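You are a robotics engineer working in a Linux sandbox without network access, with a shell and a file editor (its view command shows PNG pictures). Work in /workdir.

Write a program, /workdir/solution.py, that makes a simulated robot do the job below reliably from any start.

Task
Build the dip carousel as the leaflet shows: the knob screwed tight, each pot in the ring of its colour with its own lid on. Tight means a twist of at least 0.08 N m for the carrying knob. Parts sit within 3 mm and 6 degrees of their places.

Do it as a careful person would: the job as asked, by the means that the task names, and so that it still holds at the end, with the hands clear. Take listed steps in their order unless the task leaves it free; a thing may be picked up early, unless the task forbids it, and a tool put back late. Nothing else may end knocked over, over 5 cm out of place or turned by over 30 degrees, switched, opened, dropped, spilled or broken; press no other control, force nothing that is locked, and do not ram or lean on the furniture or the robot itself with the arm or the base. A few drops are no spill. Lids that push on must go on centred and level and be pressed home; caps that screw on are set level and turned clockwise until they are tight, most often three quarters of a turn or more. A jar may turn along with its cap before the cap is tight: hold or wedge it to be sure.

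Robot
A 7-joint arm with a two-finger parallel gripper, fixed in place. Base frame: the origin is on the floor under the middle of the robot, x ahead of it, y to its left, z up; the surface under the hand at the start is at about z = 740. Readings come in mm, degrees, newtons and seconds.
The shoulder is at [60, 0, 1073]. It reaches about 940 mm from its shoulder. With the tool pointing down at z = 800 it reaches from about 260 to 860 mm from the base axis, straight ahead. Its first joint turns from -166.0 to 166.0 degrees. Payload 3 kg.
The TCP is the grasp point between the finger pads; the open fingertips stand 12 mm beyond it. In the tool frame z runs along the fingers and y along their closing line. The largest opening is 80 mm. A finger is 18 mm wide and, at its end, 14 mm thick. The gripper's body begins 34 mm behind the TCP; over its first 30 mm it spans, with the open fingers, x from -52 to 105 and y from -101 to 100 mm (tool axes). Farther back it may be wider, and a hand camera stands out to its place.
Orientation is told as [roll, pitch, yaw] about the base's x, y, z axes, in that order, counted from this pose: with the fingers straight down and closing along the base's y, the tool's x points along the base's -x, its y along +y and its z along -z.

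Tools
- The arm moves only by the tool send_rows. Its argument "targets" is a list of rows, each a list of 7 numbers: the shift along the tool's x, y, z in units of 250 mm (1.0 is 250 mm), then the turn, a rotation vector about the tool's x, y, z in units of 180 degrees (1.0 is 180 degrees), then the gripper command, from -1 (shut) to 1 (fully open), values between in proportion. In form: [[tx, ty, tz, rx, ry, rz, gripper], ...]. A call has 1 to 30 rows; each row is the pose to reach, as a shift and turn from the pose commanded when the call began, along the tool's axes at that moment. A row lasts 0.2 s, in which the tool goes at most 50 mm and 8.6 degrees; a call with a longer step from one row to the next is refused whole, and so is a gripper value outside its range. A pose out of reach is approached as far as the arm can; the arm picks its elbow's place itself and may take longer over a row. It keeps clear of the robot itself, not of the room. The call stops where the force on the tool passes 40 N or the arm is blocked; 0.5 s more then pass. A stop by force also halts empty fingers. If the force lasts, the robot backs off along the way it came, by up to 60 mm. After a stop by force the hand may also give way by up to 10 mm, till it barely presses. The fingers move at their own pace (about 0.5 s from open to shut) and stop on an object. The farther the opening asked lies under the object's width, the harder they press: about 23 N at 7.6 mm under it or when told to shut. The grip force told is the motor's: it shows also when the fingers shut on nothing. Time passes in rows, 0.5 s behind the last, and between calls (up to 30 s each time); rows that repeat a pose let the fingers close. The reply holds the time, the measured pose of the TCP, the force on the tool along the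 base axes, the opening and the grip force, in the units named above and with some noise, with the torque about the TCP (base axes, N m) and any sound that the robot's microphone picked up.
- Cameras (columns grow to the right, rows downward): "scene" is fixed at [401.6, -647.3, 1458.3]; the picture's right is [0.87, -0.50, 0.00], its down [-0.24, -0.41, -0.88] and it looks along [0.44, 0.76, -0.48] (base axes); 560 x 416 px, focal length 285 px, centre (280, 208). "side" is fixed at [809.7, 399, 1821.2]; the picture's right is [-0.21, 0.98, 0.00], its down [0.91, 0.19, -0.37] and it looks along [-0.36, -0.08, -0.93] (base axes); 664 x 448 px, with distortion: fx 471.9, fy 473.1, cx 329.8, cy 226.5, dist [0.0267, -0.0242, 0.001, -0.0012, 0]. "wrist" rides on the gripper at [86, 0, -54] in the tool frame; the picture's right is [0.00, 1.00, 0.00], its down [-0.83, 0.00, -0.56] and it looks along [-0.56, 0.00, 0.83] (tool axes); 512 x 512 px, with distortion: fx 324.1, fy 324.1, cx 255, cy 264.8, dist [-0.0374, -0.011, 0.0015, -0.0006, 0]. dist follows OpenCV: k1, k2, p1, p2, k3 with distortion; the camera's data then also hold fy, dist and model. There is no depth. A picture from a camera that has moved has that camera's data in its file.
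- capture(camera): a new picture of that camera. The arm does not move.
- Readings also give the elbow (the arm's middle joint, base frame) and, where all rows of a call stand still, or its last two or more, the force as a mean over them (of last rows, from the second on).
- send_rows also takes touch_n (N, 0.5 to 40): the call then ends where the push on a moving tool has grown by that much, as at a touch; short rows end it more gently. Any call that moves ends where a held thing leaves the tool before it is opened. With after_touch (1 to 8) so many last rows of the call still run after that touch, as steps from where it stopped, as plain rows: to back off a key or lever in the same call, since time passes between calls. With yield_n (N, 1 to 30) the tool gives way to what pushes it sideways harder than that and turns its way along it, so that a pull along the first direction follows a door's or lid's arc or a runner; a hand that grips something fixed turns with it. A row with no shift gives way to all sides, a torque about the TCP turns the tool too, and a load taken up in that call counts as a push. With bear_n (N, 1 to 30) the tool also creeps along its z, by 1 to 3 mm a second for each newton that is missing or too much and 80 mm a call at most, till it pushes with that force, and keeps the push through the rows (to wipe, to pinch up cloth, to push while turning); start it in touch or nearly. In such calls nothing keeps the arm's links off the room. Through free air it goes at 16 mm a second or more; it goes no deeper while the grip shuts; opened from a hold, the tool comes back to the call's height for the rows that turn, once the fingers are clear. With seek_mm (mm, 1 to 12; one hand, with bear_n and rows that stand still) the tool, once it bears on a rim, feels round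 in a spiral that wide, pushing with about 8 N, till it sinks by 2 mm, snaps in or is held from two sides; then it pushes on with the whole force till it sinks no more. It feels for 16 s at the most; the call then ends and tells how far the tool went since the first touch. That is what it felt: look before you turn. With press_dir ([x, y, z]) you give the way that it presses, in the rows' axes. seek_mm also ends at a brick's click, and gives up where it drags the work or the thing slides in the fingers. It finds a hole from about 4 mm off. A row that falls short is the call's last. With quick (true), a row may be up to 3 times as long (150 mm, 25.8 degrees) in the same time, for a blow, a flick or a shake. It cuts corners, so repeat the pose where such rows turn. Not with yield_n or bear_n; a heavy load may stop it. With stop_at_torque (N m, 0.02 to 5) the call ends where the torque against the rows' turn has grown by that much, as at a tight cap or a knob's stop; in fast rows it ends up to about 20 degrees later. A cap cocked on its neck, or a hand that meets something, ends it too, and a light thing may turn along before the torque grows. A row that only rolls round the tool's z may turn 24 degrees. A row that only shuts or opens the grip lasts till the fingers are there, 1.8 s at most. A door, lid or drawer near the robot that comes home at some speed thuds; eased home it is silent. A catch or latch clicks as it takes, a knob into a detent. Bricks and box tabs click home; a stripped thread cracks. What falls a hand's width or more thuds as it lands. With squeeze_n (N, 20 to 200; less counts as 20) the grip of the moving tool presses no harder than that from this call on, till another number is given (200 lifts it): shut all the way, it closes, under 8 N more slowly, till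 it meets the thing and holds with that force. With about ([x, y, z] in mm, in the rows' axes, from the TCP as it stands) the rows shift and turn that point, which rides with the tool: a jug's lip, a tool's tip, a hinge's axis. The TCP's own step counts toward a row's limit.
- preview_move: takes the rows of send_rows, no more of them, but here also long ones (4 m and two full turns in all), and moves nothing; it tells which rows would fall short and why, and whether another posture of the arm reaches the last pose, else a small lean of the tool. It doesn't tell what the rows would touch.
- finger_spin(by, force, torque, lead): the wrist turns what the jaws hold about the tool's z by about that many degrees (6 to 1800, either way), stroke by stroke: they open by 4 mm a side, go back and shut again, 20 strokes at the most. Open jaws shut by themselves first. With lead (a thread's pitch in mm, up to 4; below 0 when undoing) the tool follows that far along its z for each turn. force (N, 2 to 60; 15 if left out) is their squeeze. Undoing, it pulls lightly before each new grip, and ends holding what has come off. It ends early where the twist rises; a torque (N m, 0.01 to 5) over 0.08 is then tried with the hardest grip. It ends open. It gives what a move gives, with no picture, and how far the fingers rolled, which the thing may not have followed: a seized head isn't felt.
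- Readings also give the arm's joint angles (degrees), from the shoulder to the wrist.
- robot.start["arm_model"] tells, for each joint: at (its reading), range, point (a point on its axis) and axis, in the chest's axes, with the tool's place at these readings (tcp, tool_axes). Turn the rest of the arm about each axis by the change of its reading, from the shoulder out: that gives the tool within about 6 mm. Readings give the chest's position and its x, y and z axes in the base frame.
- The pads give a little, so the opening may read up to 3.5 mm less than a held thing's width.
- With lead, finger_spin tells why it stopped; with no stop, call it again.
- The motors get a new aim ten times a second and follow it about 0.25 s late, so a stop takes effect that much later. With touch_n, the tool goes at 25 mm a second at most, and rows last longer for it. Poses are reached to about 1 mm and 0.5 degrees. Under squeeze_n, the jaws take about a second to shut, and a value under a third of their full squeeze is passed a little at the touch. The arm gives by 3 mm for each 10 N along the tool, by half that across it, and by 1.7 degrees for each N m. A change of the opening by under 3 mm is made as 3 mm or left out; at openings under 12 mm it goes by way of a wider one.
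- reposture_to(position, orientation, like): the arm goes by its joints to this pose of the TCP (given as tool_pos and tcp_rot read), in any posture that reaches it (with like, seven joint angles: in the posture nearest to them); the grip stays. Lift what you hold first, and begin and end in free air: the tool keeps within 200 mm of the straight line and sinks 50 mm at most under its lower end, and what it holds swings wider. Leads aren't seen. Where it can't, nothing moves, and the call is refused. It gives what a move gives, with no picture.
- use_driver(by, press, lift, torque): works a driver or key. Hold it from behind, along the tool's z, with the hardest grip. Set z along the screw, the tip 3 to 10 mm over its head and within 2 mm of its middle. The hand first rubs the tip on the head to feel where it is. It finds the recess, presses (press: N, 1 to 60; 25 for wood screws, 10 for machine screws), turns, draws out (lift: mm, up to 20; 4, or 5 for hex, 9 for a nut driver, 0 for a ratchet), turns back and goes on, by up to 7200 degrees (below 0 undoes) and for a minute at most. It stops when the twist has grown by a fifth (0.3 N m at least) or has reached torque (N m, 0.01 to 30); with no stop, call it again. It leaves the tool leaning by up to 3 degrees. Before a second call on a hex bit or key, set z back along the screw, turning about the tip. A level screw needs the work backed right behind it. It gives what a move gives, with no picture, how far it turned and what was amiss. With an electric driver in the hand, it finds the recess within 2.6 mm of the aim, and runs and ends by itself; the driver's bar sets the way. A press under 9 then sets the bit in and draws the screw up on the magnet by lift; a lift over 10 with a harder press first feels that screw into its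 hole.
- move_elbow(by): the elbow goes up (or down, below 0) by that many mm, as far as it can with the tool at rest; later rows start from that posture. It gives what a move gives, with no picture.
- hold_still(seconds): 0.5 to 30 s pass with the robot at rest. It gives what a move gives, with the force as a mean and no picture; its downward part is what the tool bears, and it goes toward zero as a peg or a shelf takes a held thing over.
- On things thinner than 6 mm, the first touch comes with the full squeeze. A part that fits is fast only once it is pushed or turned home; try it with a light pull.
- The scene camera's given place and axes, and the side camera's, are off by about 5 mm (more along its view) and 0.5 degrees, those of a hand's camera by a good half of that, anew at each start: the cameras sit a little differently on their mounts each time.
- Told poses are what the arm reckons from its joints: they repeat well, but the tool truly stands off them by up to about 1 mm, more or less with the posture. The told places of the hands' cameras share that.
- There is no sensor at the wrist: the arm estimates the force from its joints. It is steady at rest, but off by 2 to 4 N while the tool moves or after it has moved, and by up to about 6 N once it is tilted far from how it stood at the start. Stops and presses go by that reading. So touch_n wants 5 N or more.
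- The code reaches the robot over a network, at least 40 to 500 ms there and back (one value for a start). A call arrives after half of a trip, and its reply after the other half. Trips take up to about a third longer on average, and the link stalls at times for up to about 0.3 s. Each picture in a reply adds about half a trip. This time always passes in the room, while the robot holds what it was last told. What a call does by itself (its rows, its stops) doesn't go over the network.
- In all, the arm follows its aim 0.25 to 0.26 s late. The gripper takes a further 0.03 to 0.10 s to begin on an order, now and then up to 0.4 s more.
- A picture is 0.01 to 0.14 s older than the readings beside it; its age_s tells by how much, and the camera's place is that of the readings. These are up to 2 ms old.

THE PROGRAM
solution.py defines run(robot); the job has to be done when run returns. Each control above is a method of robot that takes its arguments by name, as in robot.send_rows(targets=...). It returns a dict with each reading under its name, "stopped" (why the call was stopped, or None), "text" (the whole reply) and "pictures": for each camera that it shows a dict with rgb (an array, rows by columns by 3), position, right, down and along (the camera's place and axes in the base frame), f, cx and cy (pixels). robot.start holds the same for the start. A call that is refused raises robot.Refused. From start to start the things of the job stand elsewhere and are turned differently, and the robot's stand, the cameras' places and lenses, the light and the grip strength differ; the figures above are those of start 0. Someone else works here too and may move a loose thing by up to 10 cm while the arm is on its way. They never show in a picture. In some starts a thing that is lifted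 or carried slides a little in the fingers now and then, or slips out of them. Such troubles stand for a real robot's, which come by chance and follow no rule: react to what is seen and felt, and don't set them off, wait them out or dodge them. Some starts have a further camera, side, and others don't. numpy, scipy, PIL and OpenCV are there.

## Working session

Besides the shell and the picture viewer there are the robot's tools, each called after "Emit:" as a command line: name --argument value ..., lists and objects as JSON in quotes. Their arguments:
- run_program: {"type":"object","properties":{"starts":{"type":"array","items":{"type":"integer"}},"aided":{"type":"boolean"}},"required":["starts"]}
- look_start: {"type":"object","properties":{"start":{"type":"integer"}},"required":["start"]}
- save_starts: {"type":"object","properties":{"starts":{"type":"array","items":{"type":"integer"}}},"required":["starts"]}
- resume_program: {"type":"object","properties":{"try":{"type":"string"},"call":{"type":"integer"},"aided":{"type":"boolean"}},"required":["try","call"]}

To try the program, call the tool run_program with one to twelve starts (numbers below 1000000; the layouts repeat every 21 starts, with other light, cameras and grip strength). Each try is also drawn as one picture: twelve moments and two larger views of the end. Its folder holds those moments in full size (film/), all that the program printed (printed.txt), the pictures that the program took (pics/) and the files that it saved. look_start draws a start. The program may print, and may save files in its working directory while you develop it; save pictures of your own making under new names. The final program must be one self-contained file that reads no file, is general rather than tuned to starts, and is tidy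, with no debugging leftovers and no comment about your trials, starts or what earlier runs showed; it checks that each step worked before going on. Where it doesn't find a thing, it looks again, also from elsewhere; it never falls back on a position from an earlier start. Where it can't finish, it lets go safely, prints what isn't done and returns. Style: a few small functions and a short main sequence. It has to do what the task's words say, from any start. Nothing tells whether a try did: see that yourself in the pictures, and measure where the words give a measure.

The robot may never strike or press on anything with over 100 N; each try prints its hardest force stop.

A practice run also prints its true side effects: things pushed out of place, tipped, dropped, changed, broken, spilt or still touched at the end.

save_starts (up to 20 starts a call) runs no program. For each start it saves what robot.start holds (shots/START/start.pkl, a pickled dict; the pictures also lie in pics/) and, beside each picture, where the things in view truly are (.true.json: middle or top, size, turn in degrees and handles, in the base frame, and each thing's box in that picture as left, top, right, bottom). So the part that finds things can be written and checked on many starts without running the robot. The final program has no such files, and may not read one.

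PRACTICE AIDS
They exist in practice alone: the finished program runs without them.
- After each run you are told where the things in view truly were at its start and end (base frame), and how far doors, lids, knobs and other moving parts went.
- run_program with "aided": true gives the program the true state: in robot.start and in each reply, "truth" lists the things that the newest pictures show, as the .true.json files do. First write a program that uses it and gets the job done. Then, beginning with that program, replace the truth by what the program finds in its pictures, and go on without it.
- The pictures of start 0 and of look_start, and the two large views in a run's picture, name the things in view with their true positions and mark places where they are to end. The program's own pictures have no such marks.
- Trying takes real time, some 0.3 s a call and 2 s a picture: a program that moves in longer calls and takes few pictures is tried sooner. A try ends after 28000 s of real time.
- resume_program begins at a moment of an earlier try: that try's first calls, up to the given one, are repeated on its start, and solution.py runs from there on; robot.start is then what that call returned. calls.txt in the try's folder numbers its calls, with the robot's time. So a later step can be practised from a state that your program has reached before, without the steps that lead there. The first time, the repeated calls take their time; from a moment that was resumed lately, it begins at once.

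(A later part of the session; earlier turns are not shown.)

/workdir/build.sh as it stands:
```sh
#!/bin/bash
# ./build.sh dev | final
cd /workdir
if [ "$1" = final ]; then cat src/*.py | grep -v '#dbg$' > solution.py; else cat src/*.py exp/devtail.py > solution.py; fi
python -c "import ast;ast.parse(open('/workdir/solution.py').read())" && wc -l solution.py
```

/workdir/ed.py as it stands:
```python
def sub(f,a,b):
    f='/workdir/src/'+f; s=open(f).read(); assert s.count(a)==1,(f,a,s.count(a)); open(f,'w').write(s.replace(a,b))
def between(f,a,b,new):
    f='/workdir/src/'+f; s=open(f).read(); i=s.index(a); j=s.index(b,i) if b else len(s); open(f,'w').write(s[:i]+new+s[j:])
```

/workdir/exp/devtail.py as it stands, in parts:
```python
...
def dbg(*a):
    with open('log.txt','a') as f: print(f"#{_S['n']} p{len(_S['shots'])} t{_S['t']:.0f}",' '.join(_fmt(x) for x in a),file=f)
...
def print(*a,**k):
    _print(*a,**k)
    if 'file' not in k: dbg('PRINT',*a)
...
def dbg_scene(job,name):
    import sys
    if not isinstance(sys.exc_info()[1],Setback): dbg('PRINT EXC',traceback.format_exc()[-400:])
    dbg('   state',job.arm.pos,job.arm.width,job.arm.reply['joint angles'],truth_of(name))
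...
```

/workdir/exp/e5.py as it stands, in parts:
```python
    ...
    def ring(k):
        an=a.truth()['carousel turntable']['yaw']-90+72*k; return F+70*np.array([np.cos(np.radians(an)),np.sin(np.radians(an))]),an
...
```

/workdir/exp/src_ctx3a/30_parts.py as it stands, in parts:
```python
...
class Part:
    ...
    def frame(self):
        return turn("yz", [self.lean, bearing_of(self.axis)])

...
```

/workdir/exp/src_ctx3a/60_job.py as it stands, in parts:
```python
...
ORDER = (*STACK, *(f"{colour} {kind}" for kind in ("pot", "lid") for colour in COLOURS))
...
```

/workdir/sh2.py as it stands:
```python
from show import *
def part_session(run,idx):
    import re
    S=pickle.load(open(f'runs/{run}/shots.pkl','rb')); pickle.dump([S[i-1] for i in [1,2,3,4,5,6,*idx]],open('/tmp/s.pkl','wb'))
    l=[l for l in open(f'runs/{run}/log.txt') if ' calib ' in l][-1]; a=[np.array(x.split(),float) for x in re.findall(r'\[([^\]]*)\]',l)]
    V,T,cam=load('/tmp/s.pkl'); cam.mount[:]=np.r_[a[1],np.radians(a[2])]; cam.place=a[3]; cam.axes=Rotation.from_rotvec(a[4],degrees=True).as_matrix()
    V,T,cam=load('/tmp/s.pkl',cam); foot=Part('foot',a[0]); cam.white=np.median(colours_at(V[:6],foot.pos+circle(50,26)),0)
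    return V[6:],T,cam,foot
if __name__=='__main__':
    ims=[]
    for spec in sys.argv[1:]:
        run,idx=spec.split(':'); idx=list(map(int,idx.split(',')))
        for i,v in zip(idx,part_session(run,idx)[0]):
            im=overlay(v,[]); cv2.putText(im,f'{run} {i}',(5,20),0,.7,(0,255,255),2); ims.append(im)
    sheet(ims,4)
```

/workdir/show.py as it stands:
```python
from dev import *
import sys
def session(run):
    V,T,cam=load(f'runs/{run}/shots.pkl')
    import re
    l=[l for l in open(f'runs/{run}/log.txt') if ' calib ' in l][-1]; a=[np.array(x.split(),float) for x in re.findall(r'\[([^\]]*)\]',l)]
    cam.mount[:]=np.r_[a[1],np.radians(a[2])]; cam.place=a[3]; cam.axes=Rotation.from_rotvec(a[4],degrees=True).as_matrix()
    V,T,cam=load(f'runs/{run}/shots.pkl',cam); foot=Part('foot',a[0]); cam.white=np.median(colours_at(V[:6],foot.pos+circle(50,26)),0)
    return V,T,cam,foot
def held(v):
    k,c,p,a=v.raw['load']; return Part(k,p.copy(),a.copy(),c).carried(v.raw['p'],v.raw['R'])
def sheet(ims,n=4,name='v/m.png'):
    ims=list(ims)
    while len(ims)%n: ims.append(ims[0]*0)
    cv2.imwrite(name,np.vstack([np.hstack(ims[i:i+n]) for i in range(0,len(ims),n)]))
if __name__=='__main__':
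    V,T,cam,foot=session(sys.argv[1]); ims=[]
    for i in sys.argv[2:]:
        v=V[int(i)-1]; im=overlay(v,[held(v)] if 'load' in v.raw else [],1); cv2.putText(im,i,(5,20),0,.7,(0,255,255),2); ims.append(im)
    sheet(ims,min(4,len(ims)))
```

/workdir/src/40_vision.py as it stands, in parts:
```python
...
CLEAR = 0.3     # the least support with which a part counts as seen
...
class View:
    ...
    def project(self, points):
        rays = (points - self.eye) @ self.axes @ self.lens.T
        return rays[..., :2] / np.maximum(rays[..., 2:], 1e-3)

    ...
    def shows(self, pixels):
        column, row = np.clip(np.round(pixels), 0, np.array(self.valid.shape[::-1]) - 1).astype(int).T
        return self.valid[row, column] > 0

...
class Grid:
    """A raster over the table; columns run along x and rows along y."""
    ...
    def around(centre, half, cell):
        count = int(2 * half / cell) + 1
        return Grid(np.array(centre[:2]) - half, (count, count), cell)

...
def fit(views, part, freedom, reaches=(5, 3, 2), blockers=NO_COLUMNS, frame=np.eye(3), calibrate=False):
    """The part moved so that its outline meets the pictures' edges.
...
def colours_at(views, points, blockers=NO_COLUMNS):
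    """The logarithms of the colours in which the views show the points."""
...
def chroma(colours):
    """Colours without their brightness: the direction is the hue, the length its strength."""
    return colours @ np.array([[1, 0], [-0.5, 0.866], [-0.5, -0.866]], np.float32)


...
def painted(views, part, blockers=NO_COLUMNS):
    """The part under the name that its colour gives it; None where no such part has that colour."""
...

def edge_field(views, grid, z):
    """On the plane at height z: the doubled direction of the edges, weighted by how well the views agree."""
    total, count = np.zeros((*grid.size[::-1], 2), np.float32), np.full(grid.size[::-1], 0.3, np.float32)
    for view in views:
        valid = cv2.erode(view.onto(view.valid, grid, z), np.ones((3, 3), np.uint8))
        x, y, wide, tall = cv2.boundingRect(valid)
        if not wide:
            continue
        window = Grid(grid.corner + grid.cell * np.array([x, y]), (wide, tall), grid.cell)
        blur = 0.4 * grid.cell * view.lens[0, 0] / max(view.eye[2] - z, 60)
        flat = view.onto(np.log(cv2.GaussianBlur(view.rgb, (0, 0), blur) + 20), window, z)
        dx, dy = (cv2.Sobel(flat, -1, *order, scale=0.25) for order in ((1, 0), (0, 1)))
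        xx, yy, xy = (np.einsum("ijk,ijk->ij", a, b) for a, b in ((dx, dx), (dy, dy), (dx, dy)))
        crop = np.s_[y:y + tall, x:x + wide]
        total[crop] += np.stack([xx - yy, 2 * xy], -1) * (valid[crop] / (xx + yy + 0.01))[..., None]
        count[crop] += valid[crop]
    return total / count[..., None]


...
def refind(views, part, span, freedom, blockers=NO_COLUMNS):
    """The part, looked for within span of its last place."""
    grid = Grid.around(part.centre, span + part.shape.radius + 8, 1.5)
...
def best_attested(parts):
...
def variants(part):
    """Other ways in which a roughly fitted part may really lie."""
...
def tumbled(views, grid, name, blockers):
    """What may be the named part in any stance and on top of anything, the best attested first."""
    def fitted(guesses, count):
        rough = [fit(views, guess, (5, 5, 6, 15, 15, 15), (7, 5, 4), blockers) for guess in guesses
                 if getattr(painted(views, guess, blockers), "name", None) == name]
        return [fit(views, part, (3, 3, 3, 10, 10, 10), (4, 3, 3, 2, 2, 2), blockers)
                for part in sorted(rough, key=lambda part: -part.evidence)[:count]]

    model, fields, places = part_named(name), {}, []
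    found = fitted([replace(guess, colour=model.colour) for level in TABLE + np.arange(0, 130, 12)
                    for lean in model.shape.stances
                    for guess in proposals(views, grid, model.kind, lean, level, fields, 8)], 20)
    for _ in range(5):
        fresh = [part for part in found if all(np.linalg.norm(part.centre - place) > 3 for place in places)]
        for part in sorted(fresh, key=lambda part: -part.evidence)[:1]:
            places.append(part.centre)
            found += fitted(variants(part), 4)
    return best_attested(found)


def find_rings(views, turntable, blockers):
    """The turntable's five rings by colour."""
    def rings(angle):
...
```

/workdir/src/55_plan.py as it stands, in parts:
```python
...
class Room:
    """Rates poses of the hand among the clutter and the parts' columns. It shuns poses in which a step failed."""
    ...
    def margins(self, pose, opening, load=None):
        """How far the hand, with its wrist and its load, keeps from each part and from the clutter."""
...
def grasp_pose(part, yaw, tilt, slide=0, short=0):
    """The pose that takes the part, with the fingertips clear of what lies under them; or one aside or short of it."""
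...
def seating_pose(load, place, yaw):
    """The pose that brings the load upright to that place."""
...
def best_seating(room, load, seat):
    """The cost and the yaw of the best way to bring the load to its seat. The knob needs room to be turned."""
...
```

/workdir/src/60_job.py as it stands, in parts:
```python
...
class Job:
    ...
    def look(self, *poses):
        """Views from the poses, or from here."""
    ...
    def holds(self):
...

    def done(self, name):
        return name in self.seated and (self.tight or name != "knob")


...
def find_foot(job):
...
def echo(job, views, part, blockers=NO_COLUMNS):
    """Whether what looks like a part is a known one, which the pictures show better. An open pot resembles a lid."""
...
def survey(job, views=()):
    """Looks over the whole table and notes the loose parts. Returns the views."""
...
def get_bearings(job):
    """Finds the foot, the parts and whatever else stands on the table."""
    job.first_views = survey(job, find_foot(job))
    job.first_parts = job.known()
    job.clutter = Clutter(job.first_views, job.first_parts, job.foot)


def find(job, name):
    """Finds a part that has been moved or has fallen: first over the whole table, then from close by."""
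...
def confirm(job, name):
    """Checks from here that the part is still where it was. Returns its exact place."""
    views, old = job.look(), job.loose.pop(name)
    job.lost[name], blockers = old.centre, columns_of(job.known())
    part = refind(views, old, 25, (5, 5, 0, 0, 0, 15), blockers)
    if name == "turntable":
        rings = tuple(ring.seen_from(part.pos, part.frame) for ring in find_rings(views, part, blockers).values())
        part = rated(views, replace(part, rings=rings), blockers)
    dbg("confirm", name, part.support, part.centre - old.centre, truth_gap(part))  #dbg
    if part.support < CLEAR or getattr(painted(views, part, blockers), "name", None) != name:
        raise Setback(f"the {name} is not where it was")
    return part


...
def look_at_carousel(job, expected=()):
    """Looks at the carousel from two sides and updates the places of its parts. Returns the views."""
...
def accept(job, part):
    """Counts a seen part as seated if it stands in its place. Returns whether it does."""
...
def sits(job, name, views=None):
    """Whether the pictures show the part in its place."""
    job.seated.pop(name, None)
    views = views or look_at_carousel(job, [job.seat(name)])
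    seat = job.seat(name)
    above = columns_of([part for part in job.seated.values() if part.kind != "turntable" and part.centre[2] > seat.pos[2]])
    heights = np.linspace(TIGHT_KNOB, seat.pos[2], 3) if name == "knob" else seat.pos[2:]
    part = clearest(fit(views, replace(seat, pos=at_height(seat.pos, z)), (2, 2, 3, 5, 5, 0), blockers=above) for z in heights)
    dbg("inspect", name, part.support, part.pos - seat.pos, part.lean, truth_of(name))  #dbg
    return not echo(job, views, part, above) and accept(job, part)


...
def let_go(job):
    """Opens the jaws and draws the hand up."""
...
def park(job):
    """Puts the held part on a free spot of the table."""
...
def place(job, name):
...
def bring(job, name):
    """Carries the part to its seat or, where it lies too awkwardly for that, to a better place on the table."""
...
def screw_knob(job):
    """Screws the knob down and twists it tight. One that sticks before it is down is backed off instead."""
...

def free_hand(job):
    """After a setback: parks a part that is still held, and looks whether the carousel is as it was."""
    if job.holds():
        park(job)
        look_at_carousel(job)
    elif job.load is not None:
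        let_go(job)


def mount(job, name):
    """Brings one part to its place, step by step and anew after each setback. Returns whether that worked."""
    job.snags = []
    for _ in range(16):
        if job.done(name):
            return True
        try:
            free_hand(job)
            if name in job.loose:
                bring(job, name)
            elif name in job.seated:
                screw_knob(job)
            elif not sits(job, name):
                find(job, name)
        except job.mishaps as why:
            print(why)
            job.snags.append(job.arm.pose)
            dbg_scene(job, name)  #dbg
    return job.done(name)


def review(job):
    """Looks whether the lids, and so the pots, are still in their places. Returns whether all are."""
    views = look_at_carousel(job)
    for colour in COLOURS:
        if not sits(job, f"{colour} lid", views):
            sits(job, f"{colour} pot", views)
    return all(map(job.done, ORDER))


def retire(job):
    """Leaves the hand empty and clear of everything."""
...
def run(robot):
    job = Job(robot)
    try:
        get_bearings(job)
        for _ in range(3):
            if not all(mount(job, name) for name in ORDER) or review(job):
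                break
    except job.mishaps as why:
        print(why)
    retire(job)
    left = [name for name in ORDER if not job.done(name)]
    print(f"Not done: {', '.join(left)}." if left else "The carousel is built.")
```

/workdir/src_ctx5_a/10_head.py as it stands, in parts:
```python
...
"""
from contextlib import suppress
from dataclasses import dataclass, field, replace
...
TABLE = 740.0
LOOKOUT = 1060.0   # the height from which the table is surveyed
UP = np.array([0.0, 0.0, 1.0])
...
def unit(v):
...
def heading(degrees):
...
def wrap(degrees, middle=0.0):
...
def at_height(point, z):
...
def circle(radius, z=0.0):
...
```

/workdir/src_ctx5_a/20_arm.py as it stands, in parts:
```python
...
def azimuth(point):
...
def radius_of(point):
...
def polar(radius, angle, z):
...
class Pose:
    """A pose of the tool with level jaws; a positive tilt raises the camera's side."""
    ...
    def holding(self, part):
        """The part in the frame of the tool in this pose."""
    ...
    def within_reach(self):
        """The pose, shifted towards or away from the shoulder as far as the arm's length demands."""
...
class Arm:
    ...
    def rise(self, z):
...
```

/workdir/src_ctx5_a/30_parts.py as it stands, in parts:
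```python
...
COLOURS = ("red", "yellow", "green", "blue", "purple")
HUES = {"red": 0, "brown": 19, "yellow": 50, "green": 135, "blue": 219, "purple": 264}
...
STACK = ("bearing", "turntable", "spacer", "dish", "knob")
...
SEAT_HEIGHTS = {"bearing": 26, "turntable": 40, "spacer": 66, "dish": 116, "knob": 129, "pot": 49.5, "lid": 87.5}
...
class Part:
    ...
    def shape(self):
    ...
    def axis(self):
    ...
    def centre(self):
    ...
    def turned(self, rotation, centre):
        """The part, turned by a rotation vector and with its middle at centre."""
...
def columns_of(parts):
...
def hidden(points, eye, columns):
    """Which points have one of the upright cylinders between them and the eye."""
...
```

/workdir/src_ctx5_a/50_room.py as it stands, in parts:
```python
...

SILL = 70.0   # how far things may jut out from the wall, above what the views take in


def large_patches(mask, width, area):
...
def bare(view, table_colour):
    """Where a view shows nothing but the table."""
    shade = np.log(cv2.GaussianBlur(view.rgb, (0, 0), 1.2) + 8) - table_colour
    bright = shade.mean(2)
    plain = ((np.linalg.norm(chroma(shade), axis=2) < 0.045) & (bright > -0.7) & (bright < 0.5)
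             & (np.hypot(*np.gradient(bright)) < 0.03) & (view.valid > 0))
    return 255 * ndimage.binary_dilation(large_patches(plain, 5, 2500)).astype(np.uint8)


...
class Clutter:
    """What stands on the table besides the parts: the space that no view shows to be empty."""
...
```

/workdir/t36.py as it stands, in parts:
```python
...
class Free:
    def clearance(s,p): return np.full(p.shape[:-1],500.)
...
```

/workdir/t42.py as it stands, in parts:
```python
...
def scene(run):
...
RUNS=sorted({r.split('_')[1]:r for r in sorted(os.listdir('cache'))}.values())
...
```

View /workdir/v/m.png

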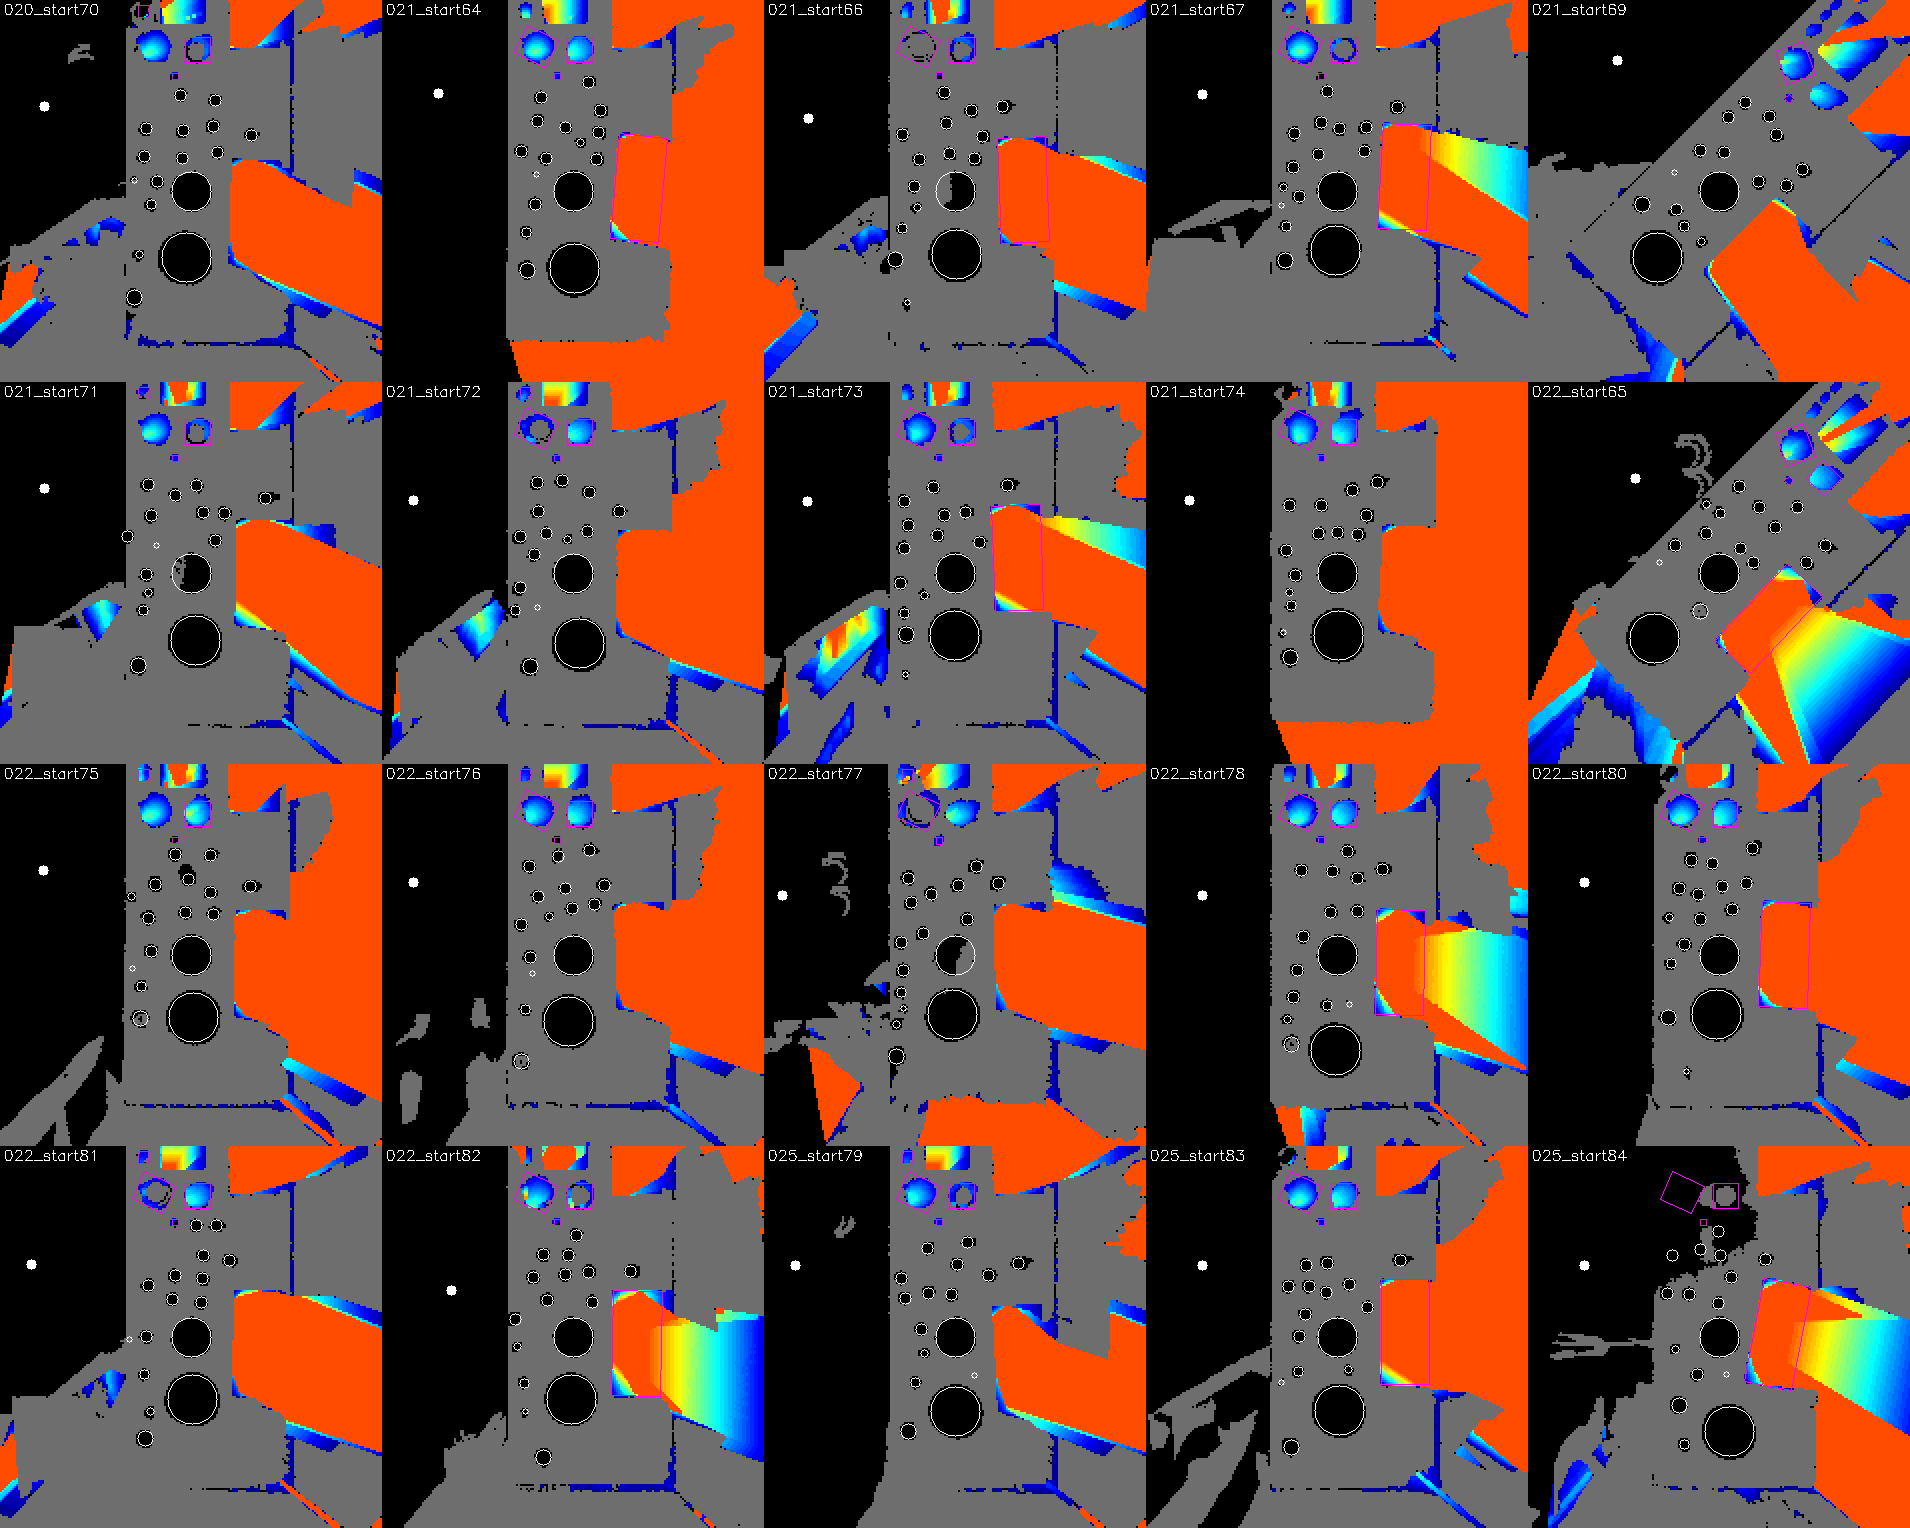

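```bash
cd /workdir && cat > t43.py <<'E'
from t42 import *
for run in RUNS:
    V,T,cam,foot,P=scene(run)
    tc=np.median(colours_at(V, np.r_[circle(110), circle(135)] + foot.pos), 0)
    refs=np.array([chroma(np.median(colours_at(V, circle(p.shape.radius+30)[::3] + at_height(p.centre,TABLE)), 0)-tc) for p in P])
    # leaflet colour: points over the leaflet's footprint
    a=azimuth(foot.pos); L=T.get('carousel leaflet'); lc=np.zeros(2)
    if L:
        lc=chroma(np.median(colours_at(V,circle(40)+at_height(L['centre'],800)),0)-tc)
    d=np.linalg.norm(refs,axis=1)
    print(run,'max dev',d.max().round(3),refs[d.argmax()].round(3),'leaflet',lc.round(2),'min dist',np.linalg.norm(refs-lc,axis=1).min().round(3))
E
python t43.py
```

```text
020_start63 max dev 0.015 [-0.012 -0.01 ] leaflet [0.12 0.05] min dist 0.121
020_start68 max dev 0.021 [0.019 0.009] leaflet [0. 0.] min dist 0.003
020_start70 max dev 0.036 [-0.026 -0.024] leaflet [0. 0.] min dist 0.007
021_start64 max dev 0.03 [0.028 0.012] leaflet [0.12 0.06] min dist 0.108
021_start66 max dev 0.022 [-0.015 -0.017] leaflet [0.1  0.05] min dist 0.103
021_start67 max dev 0.019 [-0.014 -0.012] leaflet [0.11 0.05] min dist 0.122
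021_start69 max dev 0.026 [-0.013 -0.022] leaflet [0. 0.] min dist 0.002
021_start71 max dev 0.03 [0.025 0.015] leaflet [0. 0.] min dist 0.004
021_start72 max dev 0.029 [-0.029 -0.005] leaflet [0. 0.] min dist 0.002
021_start73 max dev 0.022 [-0.02 -0.01] leaflet [0.11 0.05] min dist 0.098
021_start74 max dev 0.035 [0.025 0.025] leaflet [0. 0.] min dist 0.002
022_start65 max dev 0.055 [0.041 0.036] leaflet [0.1  0.05] min dist 0.063
022_start75 max dev 0.054 [0.052 0.014] leaflet [0. 0.] min dist 0.003
022_start76 max dev 0.03 [ 0.03  -0.001] leaflet [0. 0.] min dist 0.001
022_start77 max dev 0.043 [-0.031 -0.03 ] leaflet [0. 0.] min dist 0.003
022_start78 max dev 0.019 [0.017 0.008] leaflet [0.13 0.06] min dist 0.123
022_start80 max dev 0.036 [0.033 0.013] leaflet [0.11 0.05] min dist 0.081
022_start81 max dev 0.031 [0.023 0.021] leaflet [0. 0.] min dist 0.002
022_start82 max dev 0.02 [-0.016 -0.012] leaflet [0.13 0.08] min dist 0.144
025_start79 max dev 0.024 [-0.018 -0.015] leaflet [0. 0.] min dist 0.007
025_start83 max dev 0.032 [-0.03  -0.012] leaflet [0.09 0.04] min dist 0.076
025_start84 max dev 0.076 [-0.053 -0.055] leaflet [0.13 0.05] min dist 0.13
```

```bash
cd /workdir && cat > t44.py <<'E'
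from t42 import *
for run in RUNS:
    V,T,cam,foot,P=scene(run); C=Clutter(V,P,foot)
    st=[foot]+[Part(k,at_height(foot.pos,TABLE+SEAT_HEIGHTS[k])) for k in STACK]
    room=Room(C,columns_of(st),[]); worst=[]
    front=min(np.arange(90,300,4.)[np.argmax(C.clearance(np.array([foot.pos+r*heading(a)+150*UP for r in np.arange(90,300,4.)]))<0)] for a in azimuth(foot.pos)+np.arange(-50,-5,10))
    for ang in azimuth(foot.pos)+np.arange(-70,31,20):
        seat=Part('pot',at_height(foot.pos+70*heading(ang),TABLE+49.5),colour='red'); best=[(np.inf,)]
        for tilt in range(-40,45,5):
            l=grasp_pose(seat,0,tilt).holding(seat); c,y=best_seating(room,l,seat)
            if c<np.inf:
                m=room.margins(seating_pose(l,seat.pos,y),62); best.append((round(c),tilt,int(wrap(y-azimuth(foot.pos))),int(m[0].min()),int(m[1])))
        worst.append(min(best))
    print(run,int(run.split('start')[1])%21,'r',round(radius_of(foot.pos)),'front',front,max(worst))
E
time python t44.py
```

```text
020_start63 0 r 613 front 134.0 (100, -5, -58, 4, -24)
020_start68 5 r 731 front 142.0 (76, -5, -59, 4, -17)
020_start70 7 r 681 front 158.0 (39, -5, 0, 4, -2)
021_start64 1 r 666 front 166.0 (33, -5, -55, 1, 9)
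021_start66 3 r 658 front 174.0 (13, 0, 3, 5, 10)
021_start67 4 r 666 front 166.0 (18, 0, -45, 3, 8)
021_start69 6 r 663 front 90.0 (11, 0, -62, 6, 16)
021_start71 8 r 681 front 182.0 (11, -15, 110, 12, 9)
021_start72 9 r 703 front 178.0 (12, 0, -64, 4, 15)
021_start73 10 r 657 front 158.0 (40, -10, -56, 1, 11)
021_start74 11 r 658 front 174.0 (13, 0, 3, 5, 10)
022_start65 2 r 508 front 174.0 (14, 0, 41, 7, 8)
022_start75 12 r 681 front 174.0 (14, 0, 0, 6, 10)
022_start76 13 r 702 front 174.0 (14, 0, -44, 4, 10)
022_start77 14 r 731 front 158.0 (29, -5, -59, 4, 5)
022_start78 15 r 591 front 158.0 (40, -10, -3, 1, 11)
022_start80 17 r 613 front 166.0 (25, -5, 1, 3, 10)
022_start81 18 r 702 front 170.0 (15, 0, 25, 3, 10)
022_start82 19 r 525 front 158.0 (30, -5, -61, 3, 4)
025_start79 16 r 703 front 158.0 (42, -5, -64, 1, 3)
025_start83 20 r 613 front 174.0 (13, 0, 1, 6, 10)
025_start84 0 r 613 front 134.0 (100, -5, 21, 3, -24)
real	3m50.716s
user	3m28.519s
sys	0m3.017s
```

```bash
cd /workdir && cp -r src src_ctx6_a && cat ed.py && python - <<'E'
from ed import *
sub('50_room.py','''    bright = shade.mean(2)
    plain = ((np.linalg.norm(chroma(shade), axis=2) < 0.045) & (bright > -0.7) & (bright < 0.5)
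''','''    bright, tint = shade.mean(2), chroma(shade)
    tint = tint - np.clip(tint @ DAYLIGHT, 0, 0.07)[..., None] * DAYLIGHT
    plain = ((np.linalg.norm(tint, axis=2) < 0.045) & (bright > -0.7) & (bright < 0.5)
''')
sub('50_room.py','''SILL = 70.0   # how far things may jut out from the wall, above what the views take in
''','''SILL = 70.0   # how far things may jut out from the wall, above what the views take in
DAYLIGHT = heading(HUES["blue"])[:2]   # the tint that the table takes where the lamps reach it less
''')
sub('40_vision.py','''def edge_field(views, grid, z):''','''def inverted(views, part, blockers):
    """Whether a pot's mouth, which is darker than its rim, shows at its other end."""
    votes = 0
    for view, (z, side) in product(views if part.kind == "pot" else (), ((part.shape.height, 1), (0, -1))):
        rim, inside = (circle(radius, z) @ part.frame.T + part.pos for radius in (22.8, 17))
        seen = np.all([view.shows(view.project(ring)) & ~hidden(ring, view.eye, blockers) for ring in (rim, inside)], 0)
        facing = side * unit(view.eye - rim.mean(0)) @ part.axis
        if facing > 0.25 and seen.sum() > 20:
            shade = np.median(colours_at([view], rim[seen]) - colours_at([view], inside[seen]))
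            votes += side * facing * seen.sum() * (np.clip(shade, 0, 0.6) - 0.2)
    return votes < 0


def edge_field(views, grid, z):''')
sub('40_vision.py','''            found += fitted(variants(part), 4)
    return best_attested(found)
''','''            found += fitted(variants(part), 4)
    for i, part in enumerate(found):
        if inverted(views, part, blockers):
            found[i:i + 1] = fitted([part.turned(np.pi * part.frame[:, 0], part.centre)], 1)
    return best_attested(found)
''')
sub('60_job.py','''    if part.support < CLEAR or getattr(painted(views, part, blockers), "name", None) != name:
''','''    if part.support < CLEAR or not looks_like(views, part, name, blockers) or inverted(views, part, blockers):
''')
sub('40_vision.py','''def inverted(views, part, blockers):''','''def looks_like(views, part, name, blockers):
    return getattr(painted(views, part, blockers), "name", None) == name


def inverted(views, part, blockers):''')
sub('40_vision.py','''                 if getattr(painted(views, guess, blockers), "name", None) == name]''','''                 if looks_like(views, guess, name, blockers)]''')
sub('60_job.py','''    return not echo(job, views, part, above) and accept(job, part)''','''    dbg("PRINT inverted", name) if inverted(views, part, above) else 0  #dbg
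    return not echo(job, views, part, above) and not inverted(views, part, above) and accept(job, part)''')
sub('60_job.py','''    job.first_views = survey(job, find_foot(job))
''','''    views = find_foot(job)
    job.arm.rise(LOOKOUT)
    behind = polar(radius_of(job.foot.pos) + 170, azimuth(job.foot.pos) - 15, LOOKOUT)
    views += job.look(Pose(behind, azimuth(behind) + 135, 15).within_reach())   # shows how the leaflet leans back
    job.first_views = survey(job, views)
''')
between('60_job.py','def free_hand(job):','def review(job):','''def free_hand(job):
    """After a setback: parks a part that is still held, and looks whether the carousel is as it was."""
    if job.holds():
        load = job.load
        park(job)
        views = look_at_carousel(job)
        if load.kind == "lid":
            sits(job, f"{load.colour} pot", views)
    elif job.load is not None:
        let_go(job)


def advance(job, name):
    """Takes the next step that brings the part towards its place."""
    if name in job.loose:
        bring(job, name)
    elif name in job.seated:
        screw_knob(job)
    elif not sits(job, name):
        find(job, name)


def build(job):
    """Works on the first part that is not in its place, anew after each setback. Returns whether all are."""
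    steps = Counter()
    while job.undone():
        name = job.undone()[0]
        steps[name] += 1
        if steps[name] > 16:
            return False
        if steps[name] == 1:
            job.snags = []
        try:
            if job.load is None:
                advance(job, name)
            else:
                free_hand(job)
        except job.mishaps as why:
            print(why)
            job.snags.append(job.arm.pose)
            dbg_scene(job, name)  #dbg
    return True


''')
sub('60_job.py','''    return all(map(job.done, ORDER))
''','''    return not job.undone()
''')
sub('60_job.py','''    def done(self, name):
        return name in self.seated and (self.tight or name != "knob")
''','''    def undone(self):
        return [name for name in ORDER if name not in self.seated or (name == "knob" and not self.tight)]
''')
sub('60_job.py','''            if not all(mount(job, name) for name in ORDER) or review(job):''','''            if not build(job) or review(job):''')
sub('60_job.py','''    left = [name for name in ORDER if not job.done(name)]
    print(f"Not done: {', '.join(left)}." if left else "The carousel is built.")''','''    print(f"Not done: {', '.join(job.undone())}." if job.undone() else "The carousel is built.")''')
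sub('60_job.py','steps[name] > 16','steps[name] > 20')
sub('10_head.py','from contextlib import suppress','from collections import Counter\nfrom contextlib import suppress')
E
sed -n '/^def free_hand/,$p' src/60_job.py
```

```text
def sub(f,a,b):
    f='/workdir/src/'+f; s=open(f).read(); assert s.count(a)==1,(f,a,s.count(a)); open(f,'w').write(s.replace(a,b))
def between(f,a,b,new):
    f='/workdir/src/'+f; s=open(f).read(); i=s.index(a); j=s.index(b,i) if b else len(s); open(f,'w').write(s[:i]+new+s[j:])
def free_hand(job):
    """After a setback: parks a part that is still held, and looks whether the carousel is as it was."""
    if job.holds():
        load = job.load
        park(job)
        views = look_at_carousel(job)
        if load.kind == "lid":
            sits(job, f"{load.colour} pot", views)
    elif job.load is not None:
        let_go(job)


def advance(job, name):
    """Takes the next step that brings the part towards its place."""
    if name in job.loose:
        bring(job, name)
    elif name in job.seated:
        screw_knob(job)
    elif not sits(job, name):
        find(job, name)


def build(job):
    """Works on the first part that is not in its place, anew after each setback. Returns whether all are."""
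    steps = Counter()
    while job.undone():
        name = job.undone()[0]
        steps[name] += 1
        if steps[name] > 20:
            return False
        if steps[name] == 1:
            job.snags = []
        try:
            if job.load is None:
                advance(job, name)
            else:
                free_hand(job)
        except job.mishaps as why:
            print(why)
            job.snags.append(job.arm.pose)
            dbg_scene(job, name)  #dbg
    return True


def review(job):
    """Looks whether the lids, and so the pots, are still in their places. Returns whether all are."""
    views = look_at_carousel(job)
    for colour in COLOURS:
        if not sits(job, f"{colour} lid", views):
            sits(job, f"{colour} pot", views)
    return not job.undone()


def retire(job):
    """Leaves the hand empty and clear of everything."""
    for _ in range(3):
        with suppress(*job.mishaps):
            free_hand(job)
            return job.arm.rise(LOOKOUT)


def run(robot):
    job = Job(robot)
    try:
        get_bearings(job)
        for _ in range(3):
            if not build(job) or review(job):
                break
    except job.mishaps as why:
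        print(why)
    retire(job)
    print(f"Not done: {', '.join(job.undone())}." if job.undone() else "The carousel is built.")
```

```bash
cd /workdir && python - <<'E'
from ed import *
sub('40_vision.py','''    for i, part in enumerate(found):
        if inverted(views, part, blockers):
            found[i:i + 1] = fitted([part.turned(np.pi * part.frame[:, 0], part.centre)], 1)
    return best_attested(found)
''','''    flipped = [part.turned(np.pi * part.frame[:, 0], part.centre) for part in found if inverted(views, part, blockers)]
    return best_attested(part for part in found + fitted(flipped, 4) if not inverted(views, part, blockers))
''')
sub('60_job.py','''    if job.holds():
        load = job.load
        park(job)
        views = look_at_carousel(job)
        if load.kind == "lid":
            sits(job, f"{load.colour} pot", views)
    elif job.load is not None:
''','''    if job.holds():
        park(job)
        look_at_carousel(job)
    elif job.load is not None:
''')
sub('60_job.py','''def advance(job, name):
    """Takes the next step that brings the part towards its place."""
    if name in job.loose:
        bring(job, name)
''','''def pot_gone(job, part):
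    """Whether the part is a lid that lies clear of its pot, and the pictures no longer show that pot in its ring."""
    return (part.kind == "lid" and np.linalg.norm(part.centre - job.seat(part.name).centre) > 30
            and not sits(job, f"{part.colour} pot"))


def advance(job, name, again):
    """Takes the next step that brings the part towards its place."""
    if name in job.loose:
        if not (again and pot_gone(job, job.loose[name])):
            bring(job, name)
''')
sub('60_job.py','                advance(job, name)\n','                advance(job, name, steps[name] > 4)\n')
between('60_job.py','def review(job):','def retire(job):','''def review(job):
    """Looks whether the lids, and so the pots, are still in their places. Returns whether all are."""
    views = look_at_carousel(job)
    return all([sits(job, f"{colour} lid", views) for colour in COLOURS])


''')
sub('60_job.py','''    above = columns_of([part for part in job.seated.values() if part.kind != "turntable" and part.centre[2] > seat.pos[2]])
''','''    above = columns_of([part for part in job.known() if part.kind not in ("foot", "turntable")
                        and part.centre[2] > seat.pos[2]])
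''')
E
cat > t45.py <<'E'
from sh2 import *
run='025_start84'
W,T,cam,foot=part_session(run,[359,360,361,362,363,364,366,367])
known=[foot]+[Part(k,at_height(foot.pos,TABLE+SEAT_HEIGHTS[k])) for k in STACK]; B=columns_of(known)
t=time.time(); seen=tumbled(W[:4],Grid.around(np.array([702,-50,764.]),154,2.0),'purple pot',B); print(time.time()-t)
for p in seen[:3]: print(p.centre.round(1),p.axis.round(2),p.support,p.evidence)
p=seen[0]; q=p.turned(np.pi*p.frame[:,0],p.centre)
print([inverted(W[4:5],refind(W[4:5],x,25,(5,5,0,0,0,15),B),B) for x in (p,q)])
u=Part('pot',np.array([438,561,740.]),colour='purple'); print(inverted(W[5:6],refind(W[5:6],u,25,(5,5,0,0,0,15),B),B))
u=Part('pot',np.array([670,279,789.5]),colour='purple'); B=columns_of(known[3:]); print(inverted(W[6:],fit(W[6:],u,(2,2,3,5,5,0),blockers=B),B))
E
python t45.py
```

```text
15.088824033737183
[701.9 -49.4 763.1] [ 1.   -0.07  0.01] 0.5799212058686203 185.03997258125912
[701.9 -49.4 763.1] [ 1.   -0.07  0.01] 0.5800150933632838 184.36763724182163
[701.9 -49.4 763.1] [ 1.   -0.07  0.01] 0.5796322001830918 184.17389329264446
[np.False_, np.True_]
True
True
```

```bash
cd /workdir && ./build.sh dev
```

```text
1706 solution.py
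```

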